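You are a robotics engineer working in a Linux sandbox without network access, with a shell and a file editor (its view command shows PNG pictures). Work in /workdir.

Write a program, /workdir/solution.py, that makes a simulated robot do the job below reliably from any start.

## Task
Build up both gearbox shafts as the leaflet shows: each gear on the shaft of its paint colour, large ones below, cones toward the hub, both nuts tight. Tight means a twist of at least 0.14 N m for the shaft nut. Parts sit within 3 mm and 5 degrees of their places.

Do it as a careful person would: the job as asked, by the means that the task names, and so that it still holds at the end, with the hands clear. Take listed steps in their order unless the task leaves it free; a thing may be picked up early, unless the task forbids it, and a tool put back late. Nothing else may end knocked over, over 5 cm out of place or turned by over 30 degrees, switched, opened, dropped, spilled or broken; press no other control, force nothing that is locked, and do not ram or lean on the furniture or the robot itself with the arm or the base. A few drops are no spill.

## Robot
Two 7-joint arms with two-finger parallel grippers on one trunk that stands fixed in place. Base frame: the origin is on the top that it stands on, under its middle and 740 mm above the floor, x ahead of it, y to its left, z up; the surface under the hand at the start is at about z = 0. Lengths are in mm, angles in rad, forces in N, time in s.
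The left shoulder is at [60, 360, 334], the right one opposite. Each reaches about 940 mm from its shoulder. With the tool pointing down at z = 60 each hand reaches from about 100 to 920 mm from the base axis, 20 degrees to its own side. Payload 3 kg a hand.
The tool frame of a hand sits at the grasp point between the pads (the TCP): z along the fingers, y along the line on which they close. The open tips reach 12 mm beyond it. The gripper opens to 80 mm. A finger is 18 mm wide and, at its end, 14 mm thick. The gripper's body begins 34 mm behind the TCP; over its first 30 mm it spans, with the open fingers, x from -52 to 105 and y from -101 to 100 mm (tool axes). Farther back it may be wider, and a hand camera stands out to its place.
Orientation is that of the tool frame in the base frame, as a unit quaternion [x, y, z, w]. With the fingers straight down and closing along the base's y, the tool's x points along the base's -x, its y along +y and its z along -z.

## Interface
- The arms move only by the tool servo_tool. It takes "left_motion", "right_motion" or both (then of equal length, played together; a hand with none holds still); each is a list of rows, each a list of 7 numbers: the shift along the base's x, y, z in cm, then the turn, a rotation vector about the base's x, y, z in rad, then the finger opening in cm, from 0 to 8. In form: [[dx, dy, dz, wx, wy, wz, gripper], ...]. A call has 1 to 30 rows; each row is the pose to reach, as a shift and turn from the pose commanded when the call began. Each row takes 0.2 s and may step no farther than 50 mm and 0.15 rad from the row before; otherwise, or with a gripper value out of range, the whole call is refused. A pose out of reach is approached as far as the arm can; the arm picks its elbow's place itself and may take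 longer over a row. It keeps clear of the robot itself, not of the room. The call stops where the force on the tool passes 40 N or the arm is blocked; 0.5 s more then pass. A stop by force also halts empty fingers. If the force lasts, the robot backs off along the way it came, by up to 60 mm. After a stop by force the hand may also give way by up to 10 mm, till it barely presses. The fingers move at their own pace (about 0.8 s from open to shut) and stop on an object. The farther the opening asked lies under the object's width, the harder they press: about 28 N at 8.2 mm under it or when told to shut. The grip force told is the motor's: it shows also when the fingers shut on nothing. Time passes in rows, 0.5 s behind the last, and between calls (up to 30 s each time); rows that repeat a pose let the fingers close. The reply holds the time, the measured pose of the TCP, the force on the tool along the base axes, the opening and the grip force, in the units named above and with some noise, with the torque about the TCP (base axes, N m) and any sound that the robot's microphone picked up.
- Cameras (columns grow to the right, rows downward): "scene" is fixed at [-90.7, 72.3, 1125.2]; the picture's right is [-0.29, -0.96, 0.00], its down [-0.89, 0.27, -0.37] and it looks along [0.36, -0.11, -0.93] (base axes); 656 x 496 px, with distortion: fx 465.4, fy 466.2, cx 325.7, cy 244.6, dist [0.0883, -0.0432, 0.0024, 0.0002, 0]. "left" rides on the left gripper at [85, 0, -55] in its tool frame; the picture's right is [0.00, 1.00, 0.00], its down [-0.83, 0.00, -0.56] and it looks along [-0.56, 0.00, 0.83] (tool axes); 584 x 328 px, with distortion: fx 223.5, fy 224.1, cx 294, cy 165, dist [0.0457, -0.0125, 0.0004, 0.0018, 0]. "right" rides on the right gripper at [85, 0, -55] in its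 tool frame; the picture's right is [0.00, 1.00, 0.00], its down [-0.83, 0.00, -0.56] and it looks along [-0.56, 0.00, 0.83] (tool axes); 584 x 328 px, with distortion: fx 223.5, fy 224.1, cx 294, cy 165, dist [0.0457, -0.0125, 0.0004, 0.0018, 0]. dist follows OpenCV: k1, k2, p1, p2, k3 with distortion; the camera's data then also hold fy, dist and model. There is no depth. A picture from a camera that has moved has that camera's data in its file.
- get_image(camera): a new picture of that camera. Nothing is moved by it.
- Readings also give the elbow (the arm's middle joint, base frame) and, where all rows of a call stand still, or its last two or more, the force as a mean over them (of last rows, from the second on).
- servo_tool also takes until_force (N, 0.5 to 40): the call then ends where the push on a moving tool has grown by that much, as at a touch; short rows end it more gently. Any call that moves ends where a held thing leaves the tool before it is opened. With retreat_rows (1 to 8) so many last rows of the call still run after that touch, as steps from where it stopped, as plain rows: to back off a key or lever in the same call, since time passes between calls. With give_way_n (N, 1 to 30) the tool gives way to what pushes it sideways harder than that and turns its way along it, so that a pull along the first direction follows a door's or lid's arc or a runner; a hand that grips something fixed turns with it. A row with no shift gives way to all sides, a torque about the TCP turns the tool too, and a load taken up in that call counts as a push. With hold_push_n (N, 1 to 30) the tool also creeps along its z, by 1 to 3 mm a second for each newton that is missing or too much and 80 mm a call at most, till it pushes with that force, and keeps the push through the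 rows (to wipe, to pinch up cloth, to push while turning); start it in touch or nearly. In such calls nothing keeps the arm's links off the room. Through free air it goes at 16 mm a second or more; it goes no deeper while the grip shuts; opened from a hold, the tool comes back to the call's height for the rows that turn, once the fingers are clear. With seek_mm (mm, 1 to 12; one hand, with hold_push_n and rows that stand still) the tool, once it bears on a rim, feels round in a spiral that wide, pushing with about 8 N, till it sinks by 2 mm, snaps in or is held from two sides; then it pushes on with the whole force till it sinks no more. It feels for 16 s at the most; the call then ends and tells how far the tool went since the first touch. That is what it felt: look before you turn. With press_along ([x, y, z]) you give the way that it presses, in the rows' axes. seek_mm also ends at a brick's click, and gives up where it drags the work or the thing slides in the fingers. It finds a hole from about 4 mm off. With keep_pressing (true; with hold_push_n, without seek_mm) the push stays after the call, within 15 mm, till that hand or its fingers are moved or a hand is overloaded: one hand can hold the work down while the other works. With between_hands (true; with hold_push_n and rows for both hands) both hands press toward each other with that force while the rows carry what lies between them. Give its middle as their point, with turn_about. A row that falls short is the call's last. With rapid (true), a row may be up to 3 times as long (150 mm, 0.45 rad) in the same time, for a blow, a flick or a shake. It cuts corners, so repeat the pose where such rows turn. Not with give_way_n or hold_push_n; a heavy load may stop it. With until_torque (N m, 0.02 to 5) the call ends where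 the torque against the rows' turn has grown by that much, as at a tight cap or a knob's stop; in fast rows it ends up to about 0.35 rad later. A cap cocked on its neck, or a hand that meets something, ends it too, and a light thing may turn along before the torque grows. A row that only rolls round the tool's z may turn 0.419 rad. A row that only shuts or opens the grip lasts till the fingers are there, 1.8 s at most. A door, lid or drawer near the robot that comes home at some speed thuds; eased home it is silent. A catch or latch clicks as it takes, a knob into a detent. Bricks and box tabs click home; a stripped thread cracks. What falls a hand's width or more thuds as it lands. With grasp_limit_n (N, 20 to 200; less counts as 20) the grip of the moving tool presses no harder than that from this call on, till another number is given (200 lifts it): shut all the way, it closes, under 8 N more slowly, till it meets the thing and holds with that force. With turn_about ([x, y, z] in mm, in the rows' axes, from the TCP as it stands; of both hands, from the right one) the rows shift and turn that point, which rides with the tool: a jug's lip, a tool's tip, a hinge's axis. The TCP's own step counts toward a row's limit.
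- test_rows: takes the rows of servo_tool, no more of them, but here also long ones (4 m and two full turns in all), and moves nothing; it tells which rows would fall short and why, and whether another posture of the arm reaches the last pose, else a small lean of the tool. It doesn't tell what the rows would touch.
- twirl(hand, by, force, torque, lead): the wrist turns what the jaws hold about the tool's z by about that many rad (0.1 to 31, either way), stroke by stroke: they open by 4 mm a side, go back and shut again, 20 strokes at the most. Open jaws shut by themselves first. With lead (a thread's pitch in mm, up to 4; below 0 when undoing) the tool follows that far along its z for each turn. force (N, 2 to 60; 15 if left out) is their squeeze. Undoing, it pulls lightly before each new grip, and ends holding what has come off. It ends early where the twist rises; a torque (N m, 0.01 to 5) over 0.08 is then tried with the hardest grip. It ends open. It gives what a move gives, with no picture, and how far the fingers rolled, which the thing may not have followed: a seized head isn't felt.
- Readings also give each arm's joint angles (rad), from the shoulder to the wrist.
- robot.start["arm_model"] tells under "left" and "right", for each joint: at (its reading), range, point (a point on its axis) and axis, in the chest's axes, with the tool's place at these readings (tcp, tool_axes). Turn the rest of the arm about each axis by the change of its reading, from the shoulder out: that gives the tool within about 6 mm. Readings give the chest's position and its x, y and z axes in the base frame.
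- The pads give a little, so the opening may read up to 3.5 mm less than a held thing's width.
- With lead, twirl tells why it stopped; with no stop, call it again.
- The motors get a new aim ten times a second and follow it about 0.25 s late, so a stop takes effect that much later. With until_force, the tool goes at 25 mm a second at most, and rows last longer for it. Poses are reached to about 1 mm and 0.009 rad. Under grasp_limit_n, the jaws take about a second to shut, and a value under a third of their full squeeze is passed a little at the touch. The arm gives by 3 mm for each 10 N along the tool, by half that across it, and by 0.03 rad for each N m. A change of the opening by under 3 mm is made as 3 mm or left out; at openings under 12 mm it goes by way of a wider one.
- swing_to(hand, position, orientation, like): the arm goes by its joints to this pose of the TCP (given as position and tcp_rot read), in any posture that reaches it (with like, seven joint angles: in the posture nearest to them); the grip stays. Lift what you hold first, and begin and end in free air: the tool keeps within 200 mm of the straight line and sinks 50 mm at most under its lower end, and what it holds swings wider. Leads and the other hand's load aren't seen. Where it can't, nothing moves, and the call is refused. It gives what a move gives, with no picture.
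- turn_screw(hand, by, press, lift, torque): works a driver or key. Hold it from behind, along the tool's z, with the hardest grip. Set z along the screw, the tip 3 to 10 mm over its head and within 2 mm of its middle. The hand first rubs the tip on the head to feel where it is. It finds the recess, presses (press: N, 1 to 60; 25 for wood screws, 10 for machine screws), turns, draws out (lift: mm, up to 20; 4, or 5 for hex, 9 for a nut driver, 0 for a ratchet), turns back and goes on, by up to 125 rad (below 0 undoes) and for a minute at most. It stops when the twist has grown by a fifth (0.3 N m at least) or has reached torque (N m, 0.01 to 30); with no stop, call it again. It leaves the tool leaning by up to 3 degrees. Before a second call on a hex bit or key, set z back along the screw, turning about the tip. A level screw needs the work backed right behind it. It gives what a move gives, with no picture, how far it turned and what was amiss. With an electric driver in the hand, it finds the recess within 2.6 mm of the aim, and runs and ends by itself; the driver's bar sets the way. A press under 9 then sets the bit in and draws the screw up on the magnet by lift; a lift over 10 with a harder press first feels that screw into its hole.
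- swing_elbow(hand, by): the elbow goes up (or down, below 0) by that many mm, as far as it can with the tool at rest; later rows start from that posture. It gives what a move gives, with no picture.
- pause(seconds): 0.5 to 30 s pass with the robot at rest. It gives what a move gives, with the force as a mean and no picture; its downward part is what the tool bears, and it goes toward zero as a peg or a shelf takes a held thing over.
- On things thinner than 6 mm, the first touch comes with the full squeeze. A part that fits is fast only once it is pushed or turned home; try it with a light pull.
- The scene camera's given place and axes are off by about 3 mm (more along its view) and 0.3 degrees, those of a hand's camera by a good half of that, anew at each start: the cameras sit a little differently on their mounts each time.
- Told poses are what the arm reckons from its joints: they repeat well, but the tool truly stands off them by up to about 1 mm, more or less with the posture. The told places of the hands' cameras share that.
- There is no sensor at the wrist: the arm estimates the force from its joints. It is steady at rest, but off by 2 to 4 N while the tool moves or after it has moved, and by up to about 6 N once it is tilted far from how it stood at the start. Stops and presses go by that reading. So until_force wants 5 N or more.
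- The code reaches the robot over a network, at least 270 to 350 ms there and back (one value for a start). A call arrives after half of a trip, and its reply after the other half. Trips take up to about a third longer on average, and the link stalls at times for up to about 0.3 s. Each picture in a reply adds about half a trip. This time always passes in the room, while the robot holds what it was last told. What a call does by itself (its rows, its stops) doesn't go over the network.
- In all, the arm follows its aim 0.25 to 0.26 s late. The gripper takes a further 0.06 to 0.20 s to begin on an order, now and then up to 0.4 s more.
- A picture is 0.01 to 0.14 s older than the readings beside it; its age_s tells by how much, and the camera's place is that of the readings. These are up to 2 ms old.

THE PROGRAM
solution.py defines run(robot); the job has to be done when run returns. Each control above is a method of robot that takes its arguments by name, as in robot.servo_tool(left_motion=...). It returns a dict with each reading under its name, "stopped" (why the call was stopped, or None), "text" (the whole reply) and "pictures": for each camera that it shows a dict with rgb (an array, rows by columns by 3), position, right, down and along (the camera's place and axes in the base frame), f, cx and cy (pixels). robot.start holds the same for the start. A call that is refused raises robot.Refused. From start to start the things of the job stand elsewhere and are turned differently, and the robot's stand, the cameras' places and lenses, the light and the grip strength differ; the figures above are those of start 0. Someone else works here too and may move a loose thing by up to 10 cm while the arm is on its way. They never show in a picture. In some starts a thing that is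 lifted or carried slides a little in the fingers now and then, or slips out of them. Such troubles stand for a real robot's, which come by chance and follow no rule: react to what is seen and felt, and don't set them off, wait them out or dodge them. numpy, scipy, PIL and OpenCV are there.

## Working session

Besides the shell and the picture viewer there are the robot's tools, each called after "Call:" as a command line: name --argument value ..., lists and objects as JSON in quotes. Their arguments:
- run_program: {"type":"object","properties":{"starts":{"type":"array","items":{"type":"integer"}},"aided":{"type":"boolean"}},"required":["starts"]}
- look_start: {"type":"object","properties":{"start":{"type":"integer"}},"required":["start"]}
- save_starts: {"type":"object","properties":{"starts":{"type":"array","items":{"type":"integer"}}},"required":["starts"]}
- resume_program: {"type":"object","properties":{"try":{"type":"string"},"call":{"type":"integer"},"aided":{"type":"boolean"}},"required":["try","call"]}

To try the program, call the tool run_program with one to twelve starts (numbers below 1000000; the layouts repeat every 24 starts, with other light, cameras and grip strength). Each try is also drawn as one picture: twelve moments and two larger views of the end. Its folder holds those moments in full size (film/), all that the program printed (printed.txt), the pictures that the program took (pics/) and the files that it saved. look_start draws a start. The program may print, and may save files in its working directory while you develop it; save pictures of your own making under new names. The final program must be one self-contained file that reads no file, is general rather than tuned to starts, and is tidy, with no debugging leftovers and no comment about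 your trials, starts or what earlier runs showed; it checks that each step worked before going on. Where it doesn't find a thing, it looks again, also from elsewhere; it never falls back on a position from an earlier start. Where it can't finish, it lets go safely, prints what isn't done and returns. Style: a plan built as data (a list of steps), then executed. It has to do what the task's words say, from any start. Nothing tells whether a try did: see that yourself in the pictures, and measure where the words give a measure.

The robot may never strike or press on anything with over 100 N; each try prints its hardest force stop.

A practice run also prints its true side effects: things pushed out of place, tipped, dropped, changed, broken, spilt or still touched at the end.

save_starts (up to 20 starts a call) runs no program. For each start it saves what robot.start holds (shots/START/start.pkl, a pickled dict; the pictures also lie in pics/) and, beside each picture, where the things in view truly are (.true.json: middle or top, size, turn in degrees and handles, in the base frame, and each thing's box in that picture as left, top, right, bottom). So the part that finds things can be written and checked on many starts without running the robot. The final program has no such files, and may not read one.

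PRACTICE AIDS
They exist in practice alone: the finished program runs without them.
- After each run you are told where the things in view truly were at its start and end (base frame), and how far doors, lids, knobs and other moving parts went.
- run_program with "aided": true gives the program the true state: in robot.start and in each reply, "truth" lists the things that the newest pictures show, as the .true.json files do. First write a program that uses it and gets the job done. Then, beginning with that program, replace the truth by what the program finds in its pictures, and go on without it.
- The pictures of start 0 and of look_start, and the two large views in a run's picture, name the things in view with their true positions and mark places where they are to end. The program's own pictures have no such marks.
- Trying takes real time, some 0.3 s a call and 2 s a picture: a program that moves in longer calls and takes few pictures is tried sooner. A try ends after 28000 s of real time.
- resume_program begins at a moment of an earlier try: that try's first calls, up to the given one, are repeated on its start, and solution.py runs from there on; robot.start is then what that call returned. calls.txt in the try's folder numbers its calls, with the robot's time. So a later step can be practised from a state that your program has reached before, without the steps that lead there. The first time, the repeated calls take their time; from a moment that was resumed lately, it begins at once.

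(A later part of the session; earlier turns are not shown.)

```bash
cd /workdir && cat src/10_head.py src/20_kinds.py && cat dev/k17.py dev/k16.py
```

```text
"""Builds up both gearbox shafts as the leaflet shows.

The hand cameras survey the bench and measure the shafts. Each part is then looked at
from close by, picked up, measured in the fingers, threaded on its shaft and checked on
its seat. Last, the nuts are run down and tightened. Lengths are in mm, angles in rad.
"""
from contextlib import suppress
from dataclasses import dataclass, field, replace

import cv2
import numpy as np
from scipy.ndimage import gaussian_filter
from scipy.optimize import least_squares
from scipy.sparse.csgraph import dijkstra
from scipy.spatial.transform import Rotation

HANDS = ("left", "right")
UP = np.array([0.0, 0.0, 1.0])


class Trouble(Exception):
    """A step did not go as it should."""


class NoWay(Trouble):
    """No arm can get to a pose."""


def unit(v):
    v = np.asarray(v, float)
    return v / np.linalg.norm(v, axis=-1, keepdims=True)


def turn(rotvec):
    return Rotation.from_rotvec(rotvec).as_matrix()


def tool_axes(yaw, tilt=0.0):
    """Fingers down, turned by yaw and tilted about the line of closing (camera up if > 0)."""
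    return turn([0, 0, yaw]) @ turn([0, tilt, 0]) @ np.diag([-1.0, 1.0, -1.0])


def yaw_of(axes):
    return np.arctan2(-axes[0, 1], axes[1, 1])


def lattice(*steps):
    return np.stack(np.meshgrid(*steps, indexing="ij"), -1).reshape(-1, len(steps))


def beads(start, end, radius):
    """A row of spheres (x, y, z, radius) that fills a capsule."""
    count = int(np.ceil(np.linalg.norm(np.subtract(end, start)) / radius)) + 1
    return np.column_stack([np.linspace(start, end, count), np.full(count, radius)])


# ---------------------------------------------------------------- the things of the job

LEAFLET_WIDTH, LEAFLET_HEIGHT, LEAFLET_LEAN = 420.0, 265.0, np.radians(63)
PLATE_HALF, PLATE_TOP = np.array([136.0, 56.0]), 12.0
SHAFT_TOP, SHAFT_SPACING = 138.0, 140.0
LOWER_EDGE = np.array([-9.0, 0.0, 12.0])        # of the finger tips when the tool is tilted, in the tool frame

# Red, green and blue of a face and of a wall, as shares of the bench top's colour.
MATERIALS = {
    "steel": ((0.77, 0.82, 0.96), (0.42, 0.44, 0.50)),
    "iron": ((0.38, 0.41, 0.48), (0.22, 0.23, 0.26)),
    "black": ((0.26, 0.28, 0.33), (0.22, 0.23, 0.24)),
    "brass": ((0.68, 0.54, 0.26), (0.45, 0.35, 0.17)),
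    "gold": ((0.72, 0.66, 0.40), (0.46, 0.39, 0.19)),
    "yellow": ((1.28, 1.08, 0.42), (0.95, 0.78, 0.25)),
    "blue": ((0.22, 0.38, 0.98), (0.14, 0.24, 0.62)),
    "red": ((0.48, 0.18, 0.20), (0.48, 0.18, 0.20))}


@dataclass(eq=False)
class Kind:
    """A round thing, the way up it has on the shaft. Heights count from its foot."""
    name: str
    drums: list                 # inner radius, outer radius, foot, top, material
    rims: list                  # radius and height of the circles that show as edges
    walls: list = ()            # radius, foot and top of the walls that show as edges
    count: int = 1
    grip_width: float = 0.0
    tip_height: float = 0.0     # how low the finger tips go to grip it
    upside_down: tuple = None   # those two for the thing on its head, unless both its ends are alike
    side_tilt: float = np.pi / 2

    def __post_init__(self):
        self.solids = np.array([drum[:4] for drum in self.drums], float)
        self.bore, self.radius = self.solids[:, 0].min(), self.solids[:, 1].max()
        self.height = self.solids[:, 3].max()

    def inverted(self):
        if self.upside_down is None:
            return self
        drums = [(inner, outer, self.height - top, self.height - foot, material)
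                 for inner, outer, foot, top, material in self.drums]
        return Kind(self.name, drums, [], grip_width=self.upside_down[0], tip_height=self.upside_down[1])

    def depth(self, up):
        """How far below its foot the thing reaches, for a direction given in its own axes."""
        return (self.solids[:, 1:2] * np.hypot(*up[:2]) - self.solids[:, 2:] * up[2]).max()


def large_gear(colour, radius):
    return Kind(f"large {colour} gear",
                [(11.2, 14.5, 0, 19, "steel"), (11.2, 17.1, 19, 27.5, "steel"), (14.5, 23.5, 14, 19, "iron"),
                 (14.5, radius - 1, 0.1, 13.9, "iron"), (radius - 11, radius - 5, 0, 14, colour)],
                rims=[(radius - 10.8, 14), (radius - 4.9, 14), (15.4, 27.5), (11.2, 26.5)],
                grip_width=46, tip_height=14.7, upside_down=(2 * radius, 14))


def small_gear(colour, radius):
    return Kind(f"small {colour} gear",
                [(11.2, 14.5, 0, 27.5, "steel"), (14.5, 17.1, 0, 8.5, "steel"), (14.5, 23.5, 8.5, 13.5, "iron"),
                 (14.5, radius - 1, 13.5, 27.4, "iron"), (radius - 11, radius - 5, 26, 27.5, colour)],
                rims=[(radius - 11.1, 27.5), (radius - 4.8, 27.5), (11.3, 26.5)],
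                grip_width=2 * radius, tip_height=14, upside_down=(2 * radius, 2))


def shaft_kind(colour):
    return Kind(f"{colour} shaft",
                [(0, 46, 0, 14, "black"), (0, 28.3, 14, 32.4, colour), (0, 15.2, 32.4, 40, "steel"),
                 (0, 11, 40, 119, "steel"), (0, 8, 119, SHAFT_TOP - 0.5, "steel")],
                rims=[(6.9, SHAFT_TOP), (28.3, 32.4), (28.3, 14)],
                walls=[(8, 124, 135), (11, 44, 116), (28.3, 16, 30)])


BEARING = Kind("bearing", [(11.2, 15.5, 0, 14, "steel"), (15.5, 21, 0, 14, "red"), (21, 25, 0, 14, "steel")],
               rims=[(15.7, 13.6), (20.9, 13.6), (25.1, 13.6), (25, 0.2), (11.4, 0.7)],
               count=2, grip_width=49, tip_height=4.5)
RING = Kind("synchro ring", [(17.8, 23.4, 0, 8, "brass")],
            rims=[(17.6, 6.8), (17.8, 0.5), (23, 7.3), (23, 0.5)], count=4, grip_width=47, tip_height=1.5)
HUB = Kind("synchro hub", [(11.2, 24, 4, 18, "iron"), (24, 30, 0, 22, "black")],
           rims=[(11.3, 17.2), (30, 22), (30, 0.1), (25.8, 22.2)], count=2, grip_width=60, tip_height=8)
NUT = Kind("shaft nut", [(8.1, 15.2, 0, 2, "gold"), (8.1, 12.6, 2, 13, "gold")],
           rims=[(8.2, 13.2), (8.1, 1), (15.4, 0.6)], count=2, grip_width=24, tip_height=3.5,
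           upside_down=(30, 5), side_tilt=1.8)
LARGE = {"yellow": large_gear("yellow", 42), "blue": large_gear("blue", 36)}
SMALL = {"yellow": small_gear("yellow", 30), "blue": small_gear("blue", 27)}
KINDS = [BEARING, RING, HUB, NUT, *LARGE.values(), *SMALL.values()]
SHAFTS = {colour: shaft_kind(colour) for colour in ("yellow", "blue")}


@dataclass(eq=False)
class Part:
    """A loose part: the place of its foot and its axes. One that has fallen may lie in any way."""
    kind: Kind
    place: np.ndarray
    axes: np.ndarray = field(default_factory=lambda: np.eye(3))
    fallen: bool = False

    def middle(self):
        return self.place + self.kind.height / 2 * self.axes[:, 2]

    def drum(self):
        """An upright drum round the part: place, radius and top."""
        lean = np.hypot(*self.axes[2, :2])
        return (self.middle(), np.hypot(self.kind.radius, self.kind.height / 2 * lean),
                self.place[2] + self.kind.depth(-self.axes[2]))

    def settled(self):
        """The same part; one that lies flat on the bench with the right end up counts as fallen no more."""
        up = self.axes[2, 2] if self.kind.upside_down else abs(self.axes[2, 2])
        flat = up > 0.99 and self.middle()[2] < self.kind.height / 2 + 5
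        return Part(self.kind, self.middle() * [1, 1, 0]) if flat else self

    def inverted(self):
        """The same part, with its head taken for its foot."""
        return Part(self.kind.inverted(), self.place + self.kind.height * self.axes[:, 2], self.axes * [1, -1, -1])

    def grip(self, yaw, tilt):
        """The pose of a tool that grips the part, turned and tilted so in the part's axes."""
        axes, side = tool_axes(yaw, tilt), 1 if tilt >= 0 else -1
        edge = self.kind.tip_height * UP + 9 * side * max(np.cos(2 * tilt), -0.5) ** 3 * np.cross(axes[:, 1], UP)
        return self.place + self.axes @ (edge - axes @ (LOWER_EDGE * [side, 1, 1])), self.axes @ axes


@dataclass(eq=False)
class Shaft:
    colour: str
    place: np.ndarray
    stack: list = field(default_factory=list)       # kind and seat of what is on it
    measured: dict = field(default_factory=dict)    # its place as each arm reckons it

    def drums(self):
        bare = [(10, SHAFT_TOP), (13, 120), (30, 33)]
        return bare + [(kind.radius, seat + kind.height) for kind, seat in self.stack]
from k3 import *
def JV(n,opening=65,d='/workdir/dev/keep246'):
    f=glob.glob(f'{d}/{n:03d}_[lr]*.json')[0]; p=json.load(open(f)); p['rgb']=cv2.imread(f[:-4]+'png')[:,:,::-1].copy()
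    C=np.array([p[a] for a in('right','down','along')]).T; M=np.array([[0,1,0],[-.83,0,-.56],[-.56,0,.83]]).T
    R=Rotation.from_matrix(C@M.T).as_matrix(); return View(p,None,(np.array(p['position'])-R@[85,0,-55],R,opening))
def room246():
    if os.path.exists('/tmp/r246.pkl'): leaflet,bench=pickle.load(open('/tmp/r246.pkl','rb'))
    else:
        F=[Flat(JV(n,80),Room()) for n in (2,5,7,9,12,14,20,22,25,27)]; leaflet,bench=find_leaflet(F),find_bench(F); pickle.dump((leaflet,bench),open('/tmp/r246.pkl','wb'))
    P=lambda k,x,y: Part(k,np.array([x,y,0.]))
    return Room(leaflet,{'yellow':Shaft('yellow',np.array([310,130,0.]),[(BEARING,40)]),'blue':Shaft('blue',np.array([310,-10,0.]))},
      [P(LARGE['yellow'],427,134),P(RING,391,235),P(HUB,269,453),P(RING,166,507),P(SMALL['yellow'],487,-296),P(LARGE['blue'],184,42),P(RING,486,-29),P(HUB,210,-131),P(RING,364,-253),P(SMALL['blue'],460,319),P(NUT,265,343),P(NUT,421,-13)]),bench
SETS={'c1':(136,138,141,143,145),'c2':(148,150,152,154,157),'t1':(159,161,164,166,168,170,175,177,179,181),'c3':(187,190,193,196,199),'c4':(232,234,237,240,243)}
if __name__=='__main__':
    room,bench=room246(); ims=[]
    for name,ns in SETS.items():
        V=[JV(n) for n in ns]; cl=[Clues(v,room,bench) for v in V]
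        print(name,V[0].centre.round())
        for pl in odd_places(cl,BEARING,3):
            f,p=fit_fallen(cl,BEARING,pl,room); print('  ',pl,round(float(f),2),p.middle(),p.axes[:,2])
            if np.linalg.norm(p.middle()[:2]-[178,183])<30 and name[0]=='c' and len(ims)<10: ims+=[overlay(v,p,240) for v in V]
    if not ims: ims=[crop(JV(n),np.array([178,183,25.]),240,100)[0] for n in SETS['c1']+SETS['c3']]
    sheet(ims,5)
import sys,glob,cv2,numpy as np
ims=[]
for r in sorted(glob.glob(f'/workdir/runs/{sys.argv[1]}*')):
    f=cv2.imread(r+'/film.png')[600:1000]; cv2.putText(f,r[-3:],(5,25),0,0.9,(0,255,255),2); ims.append(cv2.resize(f,None,fx=.7,fy=.7,interpolation=cv2.INTER_AREA))
cv2.imwrite('/workdir/dev/o.png',np.vstack([np.hstack(ims[i:i+2]) for i in range(0,len(ims),2)]))
```

```bash
cd /workdir && cat src/50_view.py src/60_find.py
```

```text
# ---------------------------------------------------------------- pictures

class View:
    """A picture with its camera. A mount is a correction (shift, turn) in the camera's axes."""

    def __init__(self, picture, mount=None, tool=None):
        self.picture = picture
        self.rgb = picture["rgb"].astype(np.float32)
        self.told = Rotation.from_matrix(np.array([picture[a] for a in ("right", "down", "along")]).T).as_matrix()
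        self.set_mount(np.zeros(6) if mount is None else mount)
        tones = np.sqrt(self.rgb)
        self.gradients = [gaussian_filter(tones, (0.8, 0.8, 0), order) for order in ((0, 1, 0), (1, 0, 0))]
        self.free = np.ones(self.rgb.shape[:2], np.uint8)
        if tool is not None:
            self.mask_fingers(*tool)

    def set_mount(self, mount):
        self.centre = np.array(self.picture["position"], float) + self.told @ mount[:3]
        self.axes = self.told @ turn(mount[3:])

    def mask_fingers(self, position, axes, opening, holding=False):
        """Leaves out what the fingers hide; of a thing between them, only their near halves hide any."""
        inside = 0 if holding else -2
        for side in (-1, 1):
            corners = np.array([(x, side * (opening / 2 + y), z) for x in (4 if holding else -12, 12)
                                for y, z in ((inside, 14), (17, 14), (inside, -14), (5, -45), (36, -45))])
            outline = cv2.convexHull(self.project(position + corners @ axes.T).astype(np.int32))
            cv2.fillConvexPoly(self.free, outline, 0)

    def project(self, points):
        lens = self.picture
        local = (points - self.centre) @ self.axes
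        flat = np.clip(local[..., :2] / np.maximum(local[..., 2:], 1e-3), -1.5, 1.5)
        x, y = flat[..., 0], flat[..., 1]
        k1, k2, p1, p2, k3 = lens.get("dist", np.zeros(5))
        r2 = x * x + y * y
        gain = 1 + r2 * (k1 + r2 * (k2 + r2 * k3))
        u = x * gain + 2 * p1 * x * y + p2 * (r2 + 2 * x * x)
        v = y * gain + 2 * p2 * x * y + p1 * (r2 + 2 * y * y)
        return np.stack([u * lens["f"] + lens["cx"], v * lens.get("fy", lens["f"]) + lens["cy"]], -1)

    @staticmethod
    def sample(image, pixels):
        if not len(pixels):
            return np.zeros(pixels.shape[:-1] + image.shape[2:], np.float32)
        flat = pixels.reshape(len(pixels), -1, 2).astype(np.float32)
        values = cv2.remap(image, flat, None, cv2.INTER_LINEAR, borderMode=cv2.BORDER_CONSTANT)
        return values.reshape(pixels.shape[:-1] + image.shape[2:])

    def shows(self, pixels):
        return self.sample(self.free.astype(np.float32), pixels) > 0.99

    def slope(self, pixels, normals):
        """How fast the colour changes along the normals."""
        across, down = (self.sample(gradient, pixels) for gradient in self.gradients)
        return np.linalg.norm(across * normals[..., :1] + down * normals[..., 1:], axis=-1)


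def cast(solids, origins, rays):
    """For each drum: how far the rays go until they meet it (inf if never), and if that is on a face."""
    inner, outer, low, high = np.float32(solids.T).reshape(4, -1, *[1] * (rays.ndim - 1))
    (x, y, z), (u, v, w) = np.float32(np.moveaxis(origins, -1, 0)), np.float32(np.moveaxis(rays, -1, 0)) + 1e-6
    flat = u * u + v * v
    nearest = -(x * u + y * v) / flat
    aside = (x * v - y * u) ** 2 / flat
    hole, body = (np.sqrt(np.maximum(radius ** 2 - aside, 0) / flat) for radius in (inner, outer))
    first, last = np.minimum((low - z) / w, (high - z) / w), np.maximum((low - z) / w, (high - z) / w)
    entry = np.maximum(np.maximum(first, nearest - body), 0)
    entry = np.where((entry > nearest - hole) & (entry < nearest + hole), nearest + hole, entry)
    return np.where(entry < np.minimum(last, nearest + body), entry, np.inf), entry == first


@dataclass
class Sighting:
    """A thing as it may stand in a picture; screens are drums round its axis that hide some of it."""
    view: View
    kind: Kind
    place: np.ndarray
    axes: np.ndarray = field(default_factory=lambda: np.eye(3))
    screens: list = ()

    def project(self, points):
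        return self.view.project(self.place + points @ self.axes.T)

    def outline(self):
        """Points on the edges that can be seen (in the thing's own axes), their pixels and normals."""
        eye = (self.view.centre - self.place) @ self.axes
        points, along = [], []
        for radius, height in self.kind.rims:
            angle = np.linspace(0, 2 * np.pi, 48, endpoint=False)
            points.append(np.column_stack([radius * np.cos(angle), radius * np.sin(angle), np.full(48, height)]))
            along.append(np.cross(UP, points[-1]) / radius)
        for radius, low, high in self.kind.walls:
            graze = np.arccos(min(1, radius / np.hypot(*eye[:2])))
            for angle in np.arctan2(eye[1], eye[0]) + np.array([-graze, graze]):
                foot = radius * np.array([np.cos(angle), np.sin(angle), 0])
                points.append(np.linspace(foot + low * UP, foot + high * UP, int((high - low) / 2.5) + 2))
                along.append(np.tile(UP, (len(points[-1]), 1)))
        points, along = np.vstack(points), np.vstack(along)
        solids = np.vstack([self.kind.solids + [0.7, -0.7, 0.7, -0.7], *self.screens])
        seen = np.isinf(cast(solids, points, eye - points)[0]).all(0) & self.view.shows(self.project(points))
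        pixels = self.project(points[seen])
        tangents = unit(self.project(points[seen] + 0.1 * along[seen]) - pixels)
        return points[seen], pixels, tangents[:, ::-1] * [1, -1]

    def edges(self, search):
        """Where the picture has those edges, within search pixels of where they should be."""
        points, pixels, normals = self.outline()
        offsets = np.arange(-search - 0.25, search + 0.3, 0.25)
        strip = pixels[:, None] + offsets[:, None] * normals[:, None]
        slope = self.view.slope(strip, normals[:, None])
        peak = (slope[:, 1:-1] > slope[:, :-2]) & (slope[:, 1:-1] >= slope[:, 2:])
        rating = peak * slope[:, 1:-1] * np.exp(-0.5 * (offsets[1:-1] / search) ** 2)
        best, row = rating.argmax(1) + 1, np.arange(len(points))
        near = np.abs(offsets - offsets[best, None]) <= 1
        mass = near * np.maximum(slope - 0.7 * slope[row, best, None], 0) + 1e-9
        offset = (mass * offsets).sum(1) / mass.sum(1)
        found = self.view.shows(strip).all(1) & (rating.max(1) > 0.15)
        return Edges(points, pixels + offset[:, None] * normals, normals, found * np.minimum(slope[row, best], 1))


@dataclass
class Edges:
    points: np.ndarray
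    pixels: np.ndarray
    normals: np.ndarray
    weights: np.ndarray

    def misses(self, sighting):
        return ((sighting.project(self.points) - self.pixels) * self.normals).sum(1)


def settle(sightings, edges, start, guess, spread, slack):
    """The unknowns that lay the outlines on the edges, and the share of edges that are then met.

    sightings(unknowns) lists a Sighting for each Edges; spread tells how far off guess may be.
    """
    weights = np.hstack([found.weights for found in edges])

    def misses(values):
        return np.hstack([found.misses(sighting) for found, sighting in zip(edges, sightings(values))])

    def residuals(values):
        miss = misses(values)
        return np.hstack([weights * np.sign(miss) * np.sqrt(np.log1p((miss / slack) ** 2)), (values - guess) / spread])

    values = least_squares(residuals, start, x_scale=spread, max_nfev=12).x
    return values, ((np.abs(misses(values)) < 0.8) & (weights > 0)).sum() / max(len(weights), 30)


def fit_edges(sighting, trials, guess, spread):
    """Fits the unknowns of sighting(unknowns) to its picture, beginning with the best of the trials."""
    usual = sighting(guess)
    points, _, normals = usual.outline()
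    if len(points) < 20:
        return np.array(guess), 0.0
    pixels = np.array([sighting(trial).project(points) for trial in trials])
    values = trials[np.minimum(usual.view.slope(pixels, normals), 0.8).sum(1).argmax()]
    for search in (2.5, 1.75, 1.5):
        values, share = settle(lambda v: [sighting(v)], [sighting(values).edges(search)],
                               values, guess, spread, search / 3)
    return values, share


def locate(view, kind, place, reach):
    """Where a thing stands upright within reach of a place, and the share of its edges that are met."""
    steps = np.arange(-reach, reach + 0.1, 0.75)
    shift, share = fit_edges(lambda v: Sighting(view, kind, place + [*v, 0]),
                             lattice(steps, steps), np.zeros(2), np.full(2, reach))
    return place + [*shift, 0], share


def calibrate(views, shafts):
    """A camera's mount and the shafts' places, from pictures of them as (view, colour)."""
    edges = []
    for view, colour in views:
        place, _ = locate(view, SHAFTS[colour], shafts[colour].place, 9)
        edges.append(Sighting(view, SHAFTS[colour], place).edges(1.5))

    def places(values):
        return {colour: shafts[colour].place + [*shift, values[6]]
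                for colour, shift in zip(shafts, values[7:].reshape(2, 2))}

    def sightings(values):
        for view, _ in views:
            view.set_mount(values[:6])
        return [Sighting(view, SHAFTS[colour], places(values)[colour]) for view, colour in views]

    guess, spread = np.zeros(11), np.array([2, 2, 2, 0.004, 0.004, 0.004, 0.5, 5, 5, 5, 5])
    values, _ = settle(sightings, edges, guess, guess, spread, 3)
    for search in (2.5, 1.5, 1.5):
        edges = [sighting.edges(search) for sighting in sightings(values)]
        values, share = settle(sightings, edges, values, guess, spread, search / 3)
    return values[:6], places(values), share


# ---------------------------------------------------------------- finding things

CELL = 2.0
BENCH_MIDDLE = np.array([330.0, 0.0])
BENCH_X, BENCH_Y = np.arange(-20, 740, CELL), np.arange(-760, 760, CELL)


def traits(shares):
    """Lightness, redness and yellowness of colours given as shares of the bench top's."""
    red, green, blue = np.moveaxis(shares, -1, 0)
    light = (red + green + blue) / 3
    return np.stack([np.minimum(light, 1.3) - 1, 3 * (red - green) / (light + 0.4),
                     2 * ((red + green) / 2 - blue) / (light + 0.4)], -1).astype(np.float32)


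def bench_colour(colours, seen, points):
    """The colour that the bare bench top has at each cell."""
    coarse, seen, points = colours[::4, ::4], seen[::4, ::4], points[::4, ::4]
    far = np.linalg.norm(points[..., :2] - BENCH_MIDDLE, axis=-1)
    sample = coarse[seen & (far <= np.quantile(far[seen], 0.4))]
    low, high = np.quantile(sample.sum(1), [0.4, 0.75])
    bench = usual = np.median(sample[(sample.sum(1) >= low) & (sample.sum(1) <= high)], 0)
    for slack in (0.35, 0.25, 0.15):
        light, red, yellow = np.moveaxis(traits(coarse / bench), -1, 0)
        bare = (seen & (np.abs(light) < slack) & (np.hypot(red, yellow) < 0.15)).astype(np.float32)[..., None]
        bench = ((cv2.GaussianBlur(coarse * bare, (0, 0), 4) + 1e-3 * usual)
                 / (cv2.GaussianBlur(bare, (0, 0), 4)[..., None] + 1e-3))
    return cv2.resize(bench, colours.shape[1::-1])


def grid(xs, ys):
    return np.stack([*np.meshgrid(xs, ys, indexing="ij"), np.zeros((len(xs), len(ys)))], -1)


def blur(image, width):
    return cv2.GaussianBlur(image, (0, 0), width / CELL)


def contrasts(looks, seen):
    """The traits with most of the broad shading taken out."""
    looks[..., 0] -= 0.85 * blur(looks[..., 0] * seen, 9) / (blur(seen, 9) + 1e-3)
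    return looks * seen[..., None] * np.float32([2, 1, 1])


def template(kind, axes, eye):
    """How a thing that lies so on the bench at the origin looks from eye, laid flat, and where."""
    lift = kind.height / 2 * abs(axes[2, 2]) + kind.radius * np.hypot(*axes[2, :2])
    place = lift * UP - kind.height / 2 * axes[:, 2]
    slant = np.linalg.norm(eye[:2]) / max(eye[2] - 2 * lift, 40)
    half = int(min(kind.radius + 14 + 2 * lift * slant, 100) / CELL)
    points = grid(*[np.arange(-half, half + 1) * CELL] * 2)
    depth, face = cast(kind.solids, (eye - place) @ axes, (points - eye) @ axes)
    drum, met = depth.argmin(0), np.isfinite(depth.min(0))
    paints = np.array([MATERIALS[name] for *_, name in kind.drums])
    out = np.linalg.norm(points, axis=-1)
    shade = 1 - 0.4 * np.exp(np.minimum(kind.radius - out, 0) / (3 + 1.2 * lift))
    shade[out < kind.bore * abs(axes[2, 2])] = 1 / (1 + 2.5 * (kind.height / max(kind.bore, 1)) ** 2)
    wall = ~np.take_along_axis(face, drum[None], 0)[0]
    colours = np.where(met[..., None], paints[drum, wall.astype(int)], shade[..., None])
    pixel = np.linalg.norm(eye) / 224
    looks = traits(blur(colours.astype(np.float32), 0.6 + 0.9 * pixel))
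    looks[..., 1:] = blur(looks[..., 1:], 1.4 * pixel)
    area = cv2.dilate(np.float32(met | (out < kind.bore)), np.ones((3, 3)), iterations=3)
    return contrasts(looks, np.ones_like(area)) * area[..., None], area


def cells_behind(points, eye):
    """The cells of the bench (column, row) that lie behind points."""
    behind = eye + (points - eye) * eye[2] / np.maximum(eye[2] - points[..., 2:], 20)
    return (behind[..., 1::-1] - [BENCH_Y[0], BENCH_X[0]]) / CELL


def hidden(blocks, eye):
    """The cells of the bench that convex blocks hide."""
    cells = np.zeros((len(BENCH_X), len(BENCH_Y)), np.uint8)
    for corners in blocks:
        cv2.fillConvexPoly(cells, cv2.convexHull(np.rint(cells_behind(corners, eye)).astype(np.int32)), 1)
    return cells > 0


class Flat:
    """A picture laid flat on the bench, without what the fixed things of the room hide."""

    def __init__(self, view, room):
        self.eye, points = view.centre, grid(BENCH_X, BENCH_Y)
        pixels = view.project(points)
        seen = view.shows(pixels) & (unit(self.eye - points)[..., 2] > 0.5)
        seen &= ~hidden(room.blocks() + ([room.plate_block()] if room.shafts else []), self.eye)
        self.seen = seen.astype(np.float32)
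        colours = view.sample(view.rgb, pixels)
        looks = traits(colours / bench_colour(colours, seen, points))
        self.white = (looks[..., 0] > 0.15) * self.seen
        self.bare = (np.abs(looks) < [0.25, 0.15, 0.15]).all(-1) * self.seen
        odd = np.minimum(np.linalg.norm(looks, axis=-1), 0.6) * self.seen
        self.busy = blur(odd, 10) - blur(odd, 40) / (blur(self.seen, 40) + 1e-3) > 0.08
        looks = contrasts(looks, self.seen)
        self.layers = np.pad(np.dstack([looks, (looks ** 2).sum(-1), self.seen]), ((50, 50), (50, 50), (0, 0)))

    def match(self, kind, axes, where):
        """How well the thing fits (0 to 1) in each cell of where, and how much that counts."""
        fit, weight = np.zeros_like(self.seen), cv2.erode(self.seen, np.ones((15, 15)))
        size = int(self.eye[2] / 7 / CELL)
        for i, j in np.unique(np.argwhere(where & (self.seen > 0)) // size, axis=0) * size:
            tile = np.s_[i:i + size, j:j + size]
            middle = np.array([BENCH_X[tile[0]].mean(), BENCH_Y[tile[1]].mean(), 0])
            looks, area = template(kind, axes, self.eye - middle)
            own, half, (rows, columns) = (looks ** 2).sum(-1), len(area) // 2, fit[tile].shape
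            window = self.layers[i + 50 - half:i + 50 + half + rows, j + 50 - half:j + 50 + half + columns]
            shared = cv2.matchTemplate(window[..., :3].copy(), looks, cv2.TM_CCORR)
            there = cv2.matchTemplate(window[..., 3].copy(), area, cv2.TM_CCORR)
            shown = cv2.matchTemplate(window[..., 4].copy(), own, cv2.TM_CCORR)
            fit[tile] = 2 * shared / (there + shown + 1)
            weight[tile] = np.clip(2.5 * shown / own.sum() - 1.5, 0, 1)
        return cv2.dilate(fit, np.ones((3, 3))), weight


def average(values, weights):
    return sum(v * w for v, w in zip(values, weights)) / (sum(weights) + 0.02)


def busy_cells(flats):
    busy = average([flat.busy for flat in flats], [flat.seen for flat in flats]) > 0.4
    return cv2.erode(busy.astype(np.uint8), np.ones((7, 7))) > 0


def best_places(flats, kind, axes, where, count):
    """The places where a thing fits best in all pictures together, each as (fit, place)."""
    fits = average(*zip(*(flat.match(kind, axes, where) for flat in flats))) * where
    fits, places = blur(fits, 2), []
    for _ in range(count):
        i, j = np.unravel_index(fits.argmax(), fits.shape)
        places.append((float(fits[i, j]), np.array([BENCH_X[i], BENCH_Y[j], 0.0])))
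        cv2.circle(fits, (int(j), int(i)), int(1.5 * kind.radius / CELL), 0, -1)
    return places


def find_bench(flats):
    """The cells of the bench top, without its rim and the benches beside it."""
    bare = average([flat.bare for flat in flats], [flat.seen for flat in flats]) > 0.6
    _, labels, sizes, _ = cv2.connectedComponentsWithStats(cv2.erode(bare.astype(np.uint8), np.ones((5, 5))))
    cells = np.argwhere(labels == 1 + sizes[1:, cv2.CC_STAT_AREA].argmax())
    depths = np.bincount(cells[:, 1])
    first, *_, last = np.flatnonzero(depths > 0.5 * depths.max())
    cells = cells[(cells[:, 1] >= first) & (cells[:, 1] <= last)]
    bench = cv2.fillConvexPoly(np.zeros(bare.shape, np.uint8), cv2.convexHull(cells[:, ::-1]), 1)
    return cv2.erode(bench, np.ones((7, 7))) > 0


def find_leaflet(flats):
    """The middle of the leaflet's lower edge and its turn, or None."""
    white = average([flat.white for flat in flats], [flat.seen for flat in flats])
    cells = grid(*[np.arange(-270, 271, CELL)] * 2)
    best, leaflet = 0.4, None
    for yaw in np.arange(-0.5, 0.5, 0.02):
        x, y, _ = np.moveaxis(np.abs(cells @ turn([0, 0, yaw]) - [6, 0, 0]) * [1, 1, 0], -1, 0)
        ahead = np.abs((cells @ turn([0, 0, yaw]))[..., 0] + 10) < 8
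        margin, beside = (x < 6) & (y < LEAFLET_WIDTH / 2), (x < 6) & (y > LEAFLET_WIDTH / 2) & (y < 260)
        kernel = (margin * 1.0 - beside - 0.75 * (ahead & (y < 260))) / margin.sum()
        fits = cv2.filter2D(np.float32(white), -1, kernel, borderType=cv2.BORDER_CONSTANT)
        fits[BENCH_X < 250] = 0
        i, j = np.unravel_index(fits.argmax(), fits.shape)
        if fits[i, j] > best:
            best, leaflet = fits[i, j], np.array([BENCH_X[i], BENCH_Y[j], yaw])
    return leaflet


def find_shafts(flats, where):
    """Both shafts by their painted feet, or none."""
    where = where & (cv2.dilate(busy_cells(flats).astype(np.uint8), np.ones((15, 15))) > 0)
    yellow, blue = (best_places(flats, SHAFTS[colour], np.eye(3), where, 3) for colour in ("yellow", "blue"))
    pairs = [(a + b, first, second) for a, first in yellow for b, second in blue
             if min(a, b) > 0.45 and abs(np.linalg.norm(first - second) - SHAFT_SPACING) < 12]
    if not pairs:
        return {}
    _, first, second = max(pairs, key=lambda pair: pair[0])
    return {"yellow": Shaft("yellow", first), "blue": Shaft("blue", second)}


def find_parts(flats, where, wanted, least=0.55):
    """Loose parts, the surest first; wanted tells how many of each kind there are."""
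    where = where & busy_cells(flats)
    sightings = [(fit, Part(kind, place)) for kind, count in wanted.items() if count
                 for fit, place in best_places(flats, kind, np.eye(3), where, count + 3)]
    parts = []
    for fit, part in sorted(sightings, key=lambda sighting: -sighting[0]):
        free = all(np.linalg.norm(part.place - known.place) > 0.7 * (part.kind.radius + known.kind.radius)
                   for known in parts)
        if fit > least and free and sum(known.kind is part.kind for known in parts) < wanted[part.kind]:
            parts.append(part)
    return parts
```

```bash
cd /workdir && sed -n 1,330p src/70_job.py
```

```text
# ---------------------------------------------------------------- the job

# Survey poses: bearing from the arm's foot (degrees, outward), distance and tilt (degrees).
SURVEY = [(45, 330, 35), (8, 490, 25), (-5, 300, 40), (-30, 490, 25), (-60, 330, 35)]
SECOND_LOOK = [(65, 360, 30), (28, 470, 20), (20, 290, 42), (-12, 440, 15), (-42, 400, 20), (-78, 340, 30)]
SURVEY_HEIGHT = 350.0
CAMERA_SLANT = 34.0                         # degrees between the fingers and the camera's line of sight
# Poses for a close look: turn from the arm's bearing, and height.
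CIRCLE = [(1.4, 165), (0.0, 165), (-1.4, 165), (-2.8, 165), (0.0, 230)]
YAWS = np.radians(np.arange(0, 360, 15))
GRIP_TILTS = np.radians([0, -14, -27, 15, 30, 42, 52, 58, 66, 74, 82])
TURNING_TILTS = np.radians([-27, 46, 52, 58])
TIP_REACH = 12.0                            # of the finger tips, beyond the TCP
FINGER_OFFSET = 47.0                        # from the TCP to the middle of a finger, when fully open
PALM_DEPTH = 43.0                           # how far a shaft may come in between the fingers
PLAY = 16.0                                 # how much wider than a part the fingers open
NUT_PITCH, NUT_TORQUE = 1.5, 0.25
CLEAR_OF_SHAFT = SHAFT_TOP + 30


@dataclass
class Hold:
    """A part in a hand: its foot and its axes in the tool frame."""
    hand: str
    kind: Kind
    foot: np.ndarray
    axes: np.ndarray

    def foot_at(self, position, axes):
        return position + axes @ self.foot

    def moved(self, values):
        """The hold after the part has slid (three values) and tipped (two) between the pads."""
        pivot = (self.kind.tip_height + self.kind.height) / 2 * UP
        tipped = self.axes @ turn([values[3], values[4], 0])
        return replace(self, foot=self.foot + self.axes @ (values[:3] + pivot) - tipped @ pivot, axes=tipped)

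    def tool_pose(self, foot, frame):
        """The pose of the tool that gives the part these axes, with its foot at a place."""
        axes = frame @ self.axes.T
        return foot - axes @ self.foot, axes

    def shape(self):
        """Spheres in the tool frame that fill the part."""
        thickness = min(self.kind.height, self.kind.radius) / 2
        centres = prism(np.zeros(3), self.kind.radius - thickness, thickness, self.kind.height - thickness)
        return np.column_stack([self.foot + centres @ self.axes.T, np.full(len(centres), 1.3 * thickness)])


class Job:
    def __init__(self, robot):
        self.room = Room()
        self.mover = Mover(robot, self.room)
        self.mounts = {hand: None for hand in HANDS}
        self.bench = self.hold = self.hand = None

    def look(self, hand):
        picture = self.mover.call("get_image", camera=hand)["pictures"][hand]
        tool = *self.mover.pose(hand), self.mover.width(hand), self.mover.load[hand] is not None
        return View(picture, self.mounts[hand], tool)

    def flats(self, views):
        return [Flat(view, self.room) for view in views]

    def still_upright(self):
        fitted = [kind for shaft in self.room.shafts.values() for kind, _ in shaft.stack]
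        fallen = [part.kind for part in self.room.loose if part.fallen]
        return {kind: kind.count - (fitted + fallen).count(kind) for kind in KINDS}

    def upright_parts(self, views, where):
        for place, radius, _ in (part.drum() for part in self.room.loose if part.fallen):
            where = where & (np.linalg.norm(grid(BENCH_X, BENCH_Y) - place * [1, 1, 0], axis=-1) > radius + 10)
        return find_parts(self.flats(views), where, self.still_upright())

    # ---- finding out where things are

    def rise(self, hand, bearing, distance, tilt):
        """Takes a hand to a survey pose; tells whether it got there."""
        arm = self.mover.arms[hand]
        yaw = arm.side * np.radians(bearing)
        position = arm.foot + [distance * np.cos(yaw), distance * np.sin(yaw), SURVEY_HEIGHT]
        postures, found = arm.solve(position, tool_axes(yaw, np.radians(tilt)), arm.seed(position, yaw))
        return found[0] and self.mover.swing(hand, postures[0])

    def rise_over(self, hand, place, tilt):
        """Takes a hand to a survey pose that has a place in the middle of its picture."""
        arm = self.mover.arms[hand]
        distance = np.linalg.norm(place - arm.foot) + 80 - 300 * np.tan(np.radians(CAMERA_SLANT - tilt))
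        return self.rise(hand, np.degrees(arm.side * arm.bearing(place)), np.clip(distance, 300, 500), tilt)

    def tour(self, poses):
        """Pictures of the whole bench from both hands."""
        hands = sorted(HANDS, key=lambda hand: -abs(self.mover.pose(hand)[0][1]))
        views = [self.look(hand) for hand in hands if self.rise(hand, *poses[0])]
        for hand in hands:
            views += [self.look(hand) for pose in poses[1:] if self.rise(hand, *pose)]
            self.mover.park(hand)
        return views

    def survey(self):
        """Finds the leaflet, the shafts and the loose parts."""
        views = []
        for poses in (SURVEY, SECOND_LOOK):
            views += self.tour(poses)
            if not self.room.shafts:
                flats = self.flats(views)
                self.bench, self.room.leaflet = find_bench(flats), find_leaflet(flats)
                self.room.shafts = find_shafts(self.flats(views), self.bench)
            parts = self.upright_parts(views, self.bench)
            self.room.loose = parts + [part for part in self.room.loose if part.fallen]
            if self.room.shafts and len(parts) == sum(self.still_upright().values()):
                return
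        if not self.room.shafts:
            raise Trouble("the shafts are not to be seen")

    def circle(self, hand, place):
        """Pictures of a place from all sides."""
        arm, views = self.mover.arms[hand], []
        for twist, height in CIRCLE:
            yaw, poses = arm.bearing(place) + arm.side * twist, []
            for lean in (0, 0.25, 0.5):
                axes = turn(lean * np.cross(UP, unit((place - arm.foot) * [1, 1, 0]))) @ tool_axes(yaw)
                poses.append((place * [1, 1, 0] - height * axes[:, 2] + 30 * lean * UP, axes, 0 * UP, 200 * lean))
            with suppress(NoWay):
                self.mover.begin(self.mover.ways(hand, poses, None, None))
                views.append(self.look(hand))
        return views

    def measure_shafts(self, hand):
        """Looks at both shafts from all sides, which also tells how the camera sits on its mount."""
        shafts = sorted(self.room.shafts.values(), key=lambda shaft: -self.mover.arms[hand].side * shaft.place[1])
        views = [(view, shaft.colour) for shaft in shafts for view in self.circle(hand, shaft.place)]
        mount, places, share = calibrate(views, self.room.shafts)
        if share < 0.55 or len(views) < 6:
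            raise Trouble(f"the {hand} camera does not show the shafts clearly")
        self.mounts[hand] = mount
        for colour, shaft in self.room.shafts.items():
            shaft.measured[hand] = places[colour]
            shaft.place = places[colour] * [1, 1, 0]

    def notice(self, view, centre, but=None):
        """Brings the upright parts round a place up to date with a picture; returns those that it shows."""
        near = np.linalg.norm(grid(BENCH_X, BENCH_Y) - centre, axis=-1) < 170
        seen = [part for part in self.upright_parts([view], self.bench & near) if part.kind is not but]
        pairs = [(np.linalg.norm(new.place - part.place), new, part)
                 for new in seen for part in self.room.loose if new.kind is part.kind and not part.fallen]
        shown = []
        for distance, new, part in sorted(pairs, key=lambda pair: pair[0]):
            taken = any(np.linalg.norm(new.place - known.place) < known.kind.radius + 12
                        for known in self.room.loose if known.kind is not new.kind)
            if new in seen and part not in shown and (distance < 12 or distance < 130 and not taken):
                place, share = locate(view, new.kind, new.place, 4.5)
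                seen.remove(new)
                if share > 0.4:
                    part.place = place
                    shown.append(part)
        return shown

    def fallen_in(self, views, kind):
        """How a part may lie that is not yet accounted for in some pictures, as (fit, part), the best first."""
        clues = [Clues(view, self.room, self.bench) for view in views]
        poses = [fit_fallen(clues, kind, place, self.room) for place in odd_places(clues, kind, 3)] if views else []
        return sorted(poses, key=lambda pose: -pose[0])

    def fallen_near(self, hand, kind, place):
        views = self.circle(hand, place) or self.circle(other(hand), place)
        for view in views[-1:]:
            self.notice(view, place * [1, 1, 0], but=kind)
        return self.fallen_in(views, kind)

    def confirm(self, hand, guesses, looked_at=None):
        """Notes the first of some guesses at a fallen part that a close look bears out; tells if one did."""
        for fit, guess in guesses:
            poses = [(fit, guess)]
            if fit > -0.1 and (looked_at is None or np.linalg.norm((guess.middle() - looked_at)[:2]) > 60):
                reach = {each: np.linalg.norm(guess.place - self.mover.arms[each].foot) for each in HANDS}
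                hand = min(HANDS, key=lambda each: abs(reach[each] - 500) + 100 * (each != hand))
                poses = self.fallen_near(hand, guess.kind, guess.middle())
            for close_fit, part in poses:
                if close_fit > LEAST_FIT and np.linalg.norm(part.middle() - guess.middle()) < 60:
                    self.room.loose.append(part.settled())
                    return True
        return False

    def find_near(self, hand, kind, place):
        return self.confirm(hand, self.fallen_near(hand, kind, place), place)

    def find_anywhere(self, kind):
        views = []
        for poses in (SURVEY, SECOND_LOOK):
            views += self.tour(poses)
            if self.confirm(HANDS[0], self.fallen_in(views, kind)):
                return
        raise Trouble(f"no {kind.name} is to be seen")

    def find_again(self, hand, kind, place):
        if not self.find_near(hand, kind, place):
            self.find_anywhere(kind)

    def shows(self, view, part):
        """Whether a picture shows a part: an upright one near its place, which is noted, or a fallen one as it was."""
        if not part.fallen:
            if part in self.notice(view, part.place):
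                return True
            place, share = locate(view, part.kind, part.place, 3)
            if share > 0.6:
                part.place = place
            return share > 0.6
        others = replace(self.room, loose=[each for each in self.room.loose if each is not part])
        floor = part.place[2] - part.kind.depth(part.axes[2])
        fit, now = best_pose([Clues(view, others, self.bench)], part.kind, part.middle(), [part.axes[:, 2]],
                             lattice(*[np.arange(-12, 13, 2.0)] * 2), [floor], 1.5)[0]
        return fit > 0.5 * LEAST_FIT and np.linalg.norm(now.middle() - part.middle()) < 6

    # ---- picking up

    def threading_merits(self, kind, shaft, lowest):
        """How well each hand can put a part on a shaft with each tilt; those that cannot are left out."""
        part, merits = Part(kind, shaft.place + lowest * UP), {hand: {} for hand in HANDS}
        for hand in HANDS:
            for tilt in GRIP_TILTS:
                poses = [(*part.grip(yaw, tilt), (SHAFT_TOP + 20 - lowest) * UP, 0) for yaw in YAWS]
                ways = self.mover.ways(hand, poses, kind.grip_width + PLAY, shaft)
                if ways:
                    merits[hand][tilt] = max(way.merit for way in ways) / 2 - (100 if kind is NUT else 25) * abs(tilt)
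        return merits

    def grips(self, part, merits, ends=None):
        """The clear ways to grip a part by one of its ends, with the hands and tilts that have a merit."""
        ways = []
        for end in ends or [part] + [part.inverted()] * (part.fallen and part.kind.upside_down is None):
            for hand in HANDS:
                far = 0.03 * np.linalg.norm(part.place - self.mover.arms[hand].foot)
                poses = [(*end.grip(yaw, tilt), far - merit) for tilt, merit in merits[hand].items() for yaw in YAWS]
                poses = [(position, axes, 55 * unit(UP - axes[:, 2]), demerit + 40 * abs(axes[2, 1]))
                         for position, axes, demerit in poses if axes[2, 2] < -0.2 and abs(axes[2, 1]) < 0.55]
                if poses and end.kind.grip_width < FULLY_OPEN - 5:
                    opening = min(end.kind.grip_width + PLAY, FULLY_OPEN)
                    ways += [replace(way, part=part, end=end) for way in self.mover.ways(hand, poses, opening, part)]
        return ways

    def search(self, hand, part):
        """Looks for a part from higher up, from all sides, then all over the bench; tells if it lies as it did."""
        middle = part.middle()
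        if not part.fallen and self.rise_over(hand, middle, 30) and part in self.notice(self.look(hand), part.place):
            return np.linalg.norm(part.middle() - middle) < 4
        self.room.loose.remove(part)
        self.find_again(hand, part.kind, middle)
        found = self.room.loose[-1]
        if np.linalg.norm(found.middle() - middle) > 4 or abs(found.axes[:, 2] @ part.axes[:, 2]) < 0.98:
            return False
        self.room.loose[-1] = part
        return True

    def grasp(self, ways, failed):
        """Tries the best of some ways to grip and lift a part; tells whether it is held."""
        mover = self.mover
        ways = [replace(way, merit=way.merit - 40 * sum(map(way.is_like, failed))) for way in ways]
        opening = min(max(way.end.kind.grip_width for way in ways) + PLAY, FULLY_OPEN)
        way = mover.begin(ways, opening)
        hand, part, above, expected = way.hand, way.part, mover.aim[way.hand], way.part.place
        if not self.shows(self.look(hand), part):
            if not self.search(hand, part):
                return False
            mover.begin([way], opening)
        shift = part.place - expected
        if np.linalg.norm(shift) > 8:
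            return False
        failed.append(way)
        posture, found = mover.arms[hand].solve(way.position + shift, way.axes, mover.posture(hand))
        if not found[0] or mover.margin(hand, posture, opening, part)[0] < -4:
            return False
        if mover.glide(hand, way.position + shift + 3 * unit(above[0] - way.position), way.axes, until_force=12):
            mover.glide(hand, way.position + shift, pace=1, until_force=8)
            mover.glide(hand, opening=0)
            if abs(mover.width(hand) - way.end.kind.grip_width) < 4:
                self.take(hand, part, way.end)
                if not any(mover.glide(hand, *above) or not self.holding() for _ in range(3)):
                    raise Trouble(f"the {part.kind.name} cannot be lifted")
                self.check_hold()
                return True
            mover.glide(hand, opening=opening)
        mover.glide(hand, *above)
        if part.fallen:
            self.search(hand, part)
        return False

    def pick(self, kind, merits):
        """Takes the part of a kind that is easiest to get at; lays it otherwise first if no grip will do."""
        failed = []
        for _ in range(12):
            if not any(part.kind is kind for part in self.room.loose):
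                self.find_anywhere(kind)
            parts = [part for part in self.room.loose if part.kind is kind]
            ways = [way for part in parts for way in self.grips(part, merits)]
            if any(sum(map(way.is_like, failed)) < 2 for way in ways):
                if self.grasp(ways, failed):
                    return
                continue
            ways = self.any_grips(parts[0])
            if not any(sum(map(way.is_like, failed)) < 2 for way in ways):
                self.drag(parts[0])
            elif self.grasp(ways, failed):
                self.set_down(kind)
        raise Trouble(f"the {kind.name} could not be gripped")

    def any_grips(self, part):
        """The ways to grip a part only to lay it otherwise: by its head if possible, else by its foot."""
        if part.axes[2, 2] < -0.9 and part.kind.inverted().grip_width > FULLY_OPEN:
            raise Trouble(f"the {part.kind.name} lies on its head and is too wide for the fingers")
        anyhow = dict.fromkeys(HANDS, dict.fromkeys(GRIP_TILTS, 0))
        turning = dict.fromkeys(HANDS, {tilt: 150 * tilt for tilt in TURNING_TILTS})
        return self.grips(part, anyhow) or self.grips(part, turning, [part.inverted()])

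    def drag(self, part):
        """Draws a part to where there is more room, with one finger tip in its bore or on its top."""
        mover, spot = self.mover, part.middle() - 2.5 * UP
        pulls = [turn([0, 0, yaw]) @ [length, 0, 0] for yaw in YAWS[::2] for length in (55, 100)]
        needed = min(part.kind.radius, self.room.gap(spot * [1, 1, 0] + 35 * UP, part)) - 2
        pulls = [pull for pull in pulls
                 if self.room.gap(np.linspace(spot, spot + pull, 8) * [1, 1, 0] + 35 * UP, part).min() > needed]
        tools = [tool_axes(yaw, tilt) for tilt in GRIP_TILTS[:7] for yaw in YAWS]
        aside = FINGER_OFFSET - 6 * (part.kind.bore < 15)       # a finger would stick in a narrow bore
        poses = [(spot - axes @ (LOWER_EDGE * [np.sign(round(axes[2, 0], 3)), 0, 1] + [0, side * aside, 0]), axes)
                 for axes in tools for side in (-1, 1)]
        starts = [way for hand in HANDS for way in mover.ways(
            hand, [(*pose, 70 * UP, 0) for pose in poses], FULLY_OPEN, part, LEAST_CLEARANCE)]
        for pull in sorted(pulls, key=lambda pull: -self.room_round((spot + pull)[None] * [1, 1, 0], part)[0]):
```

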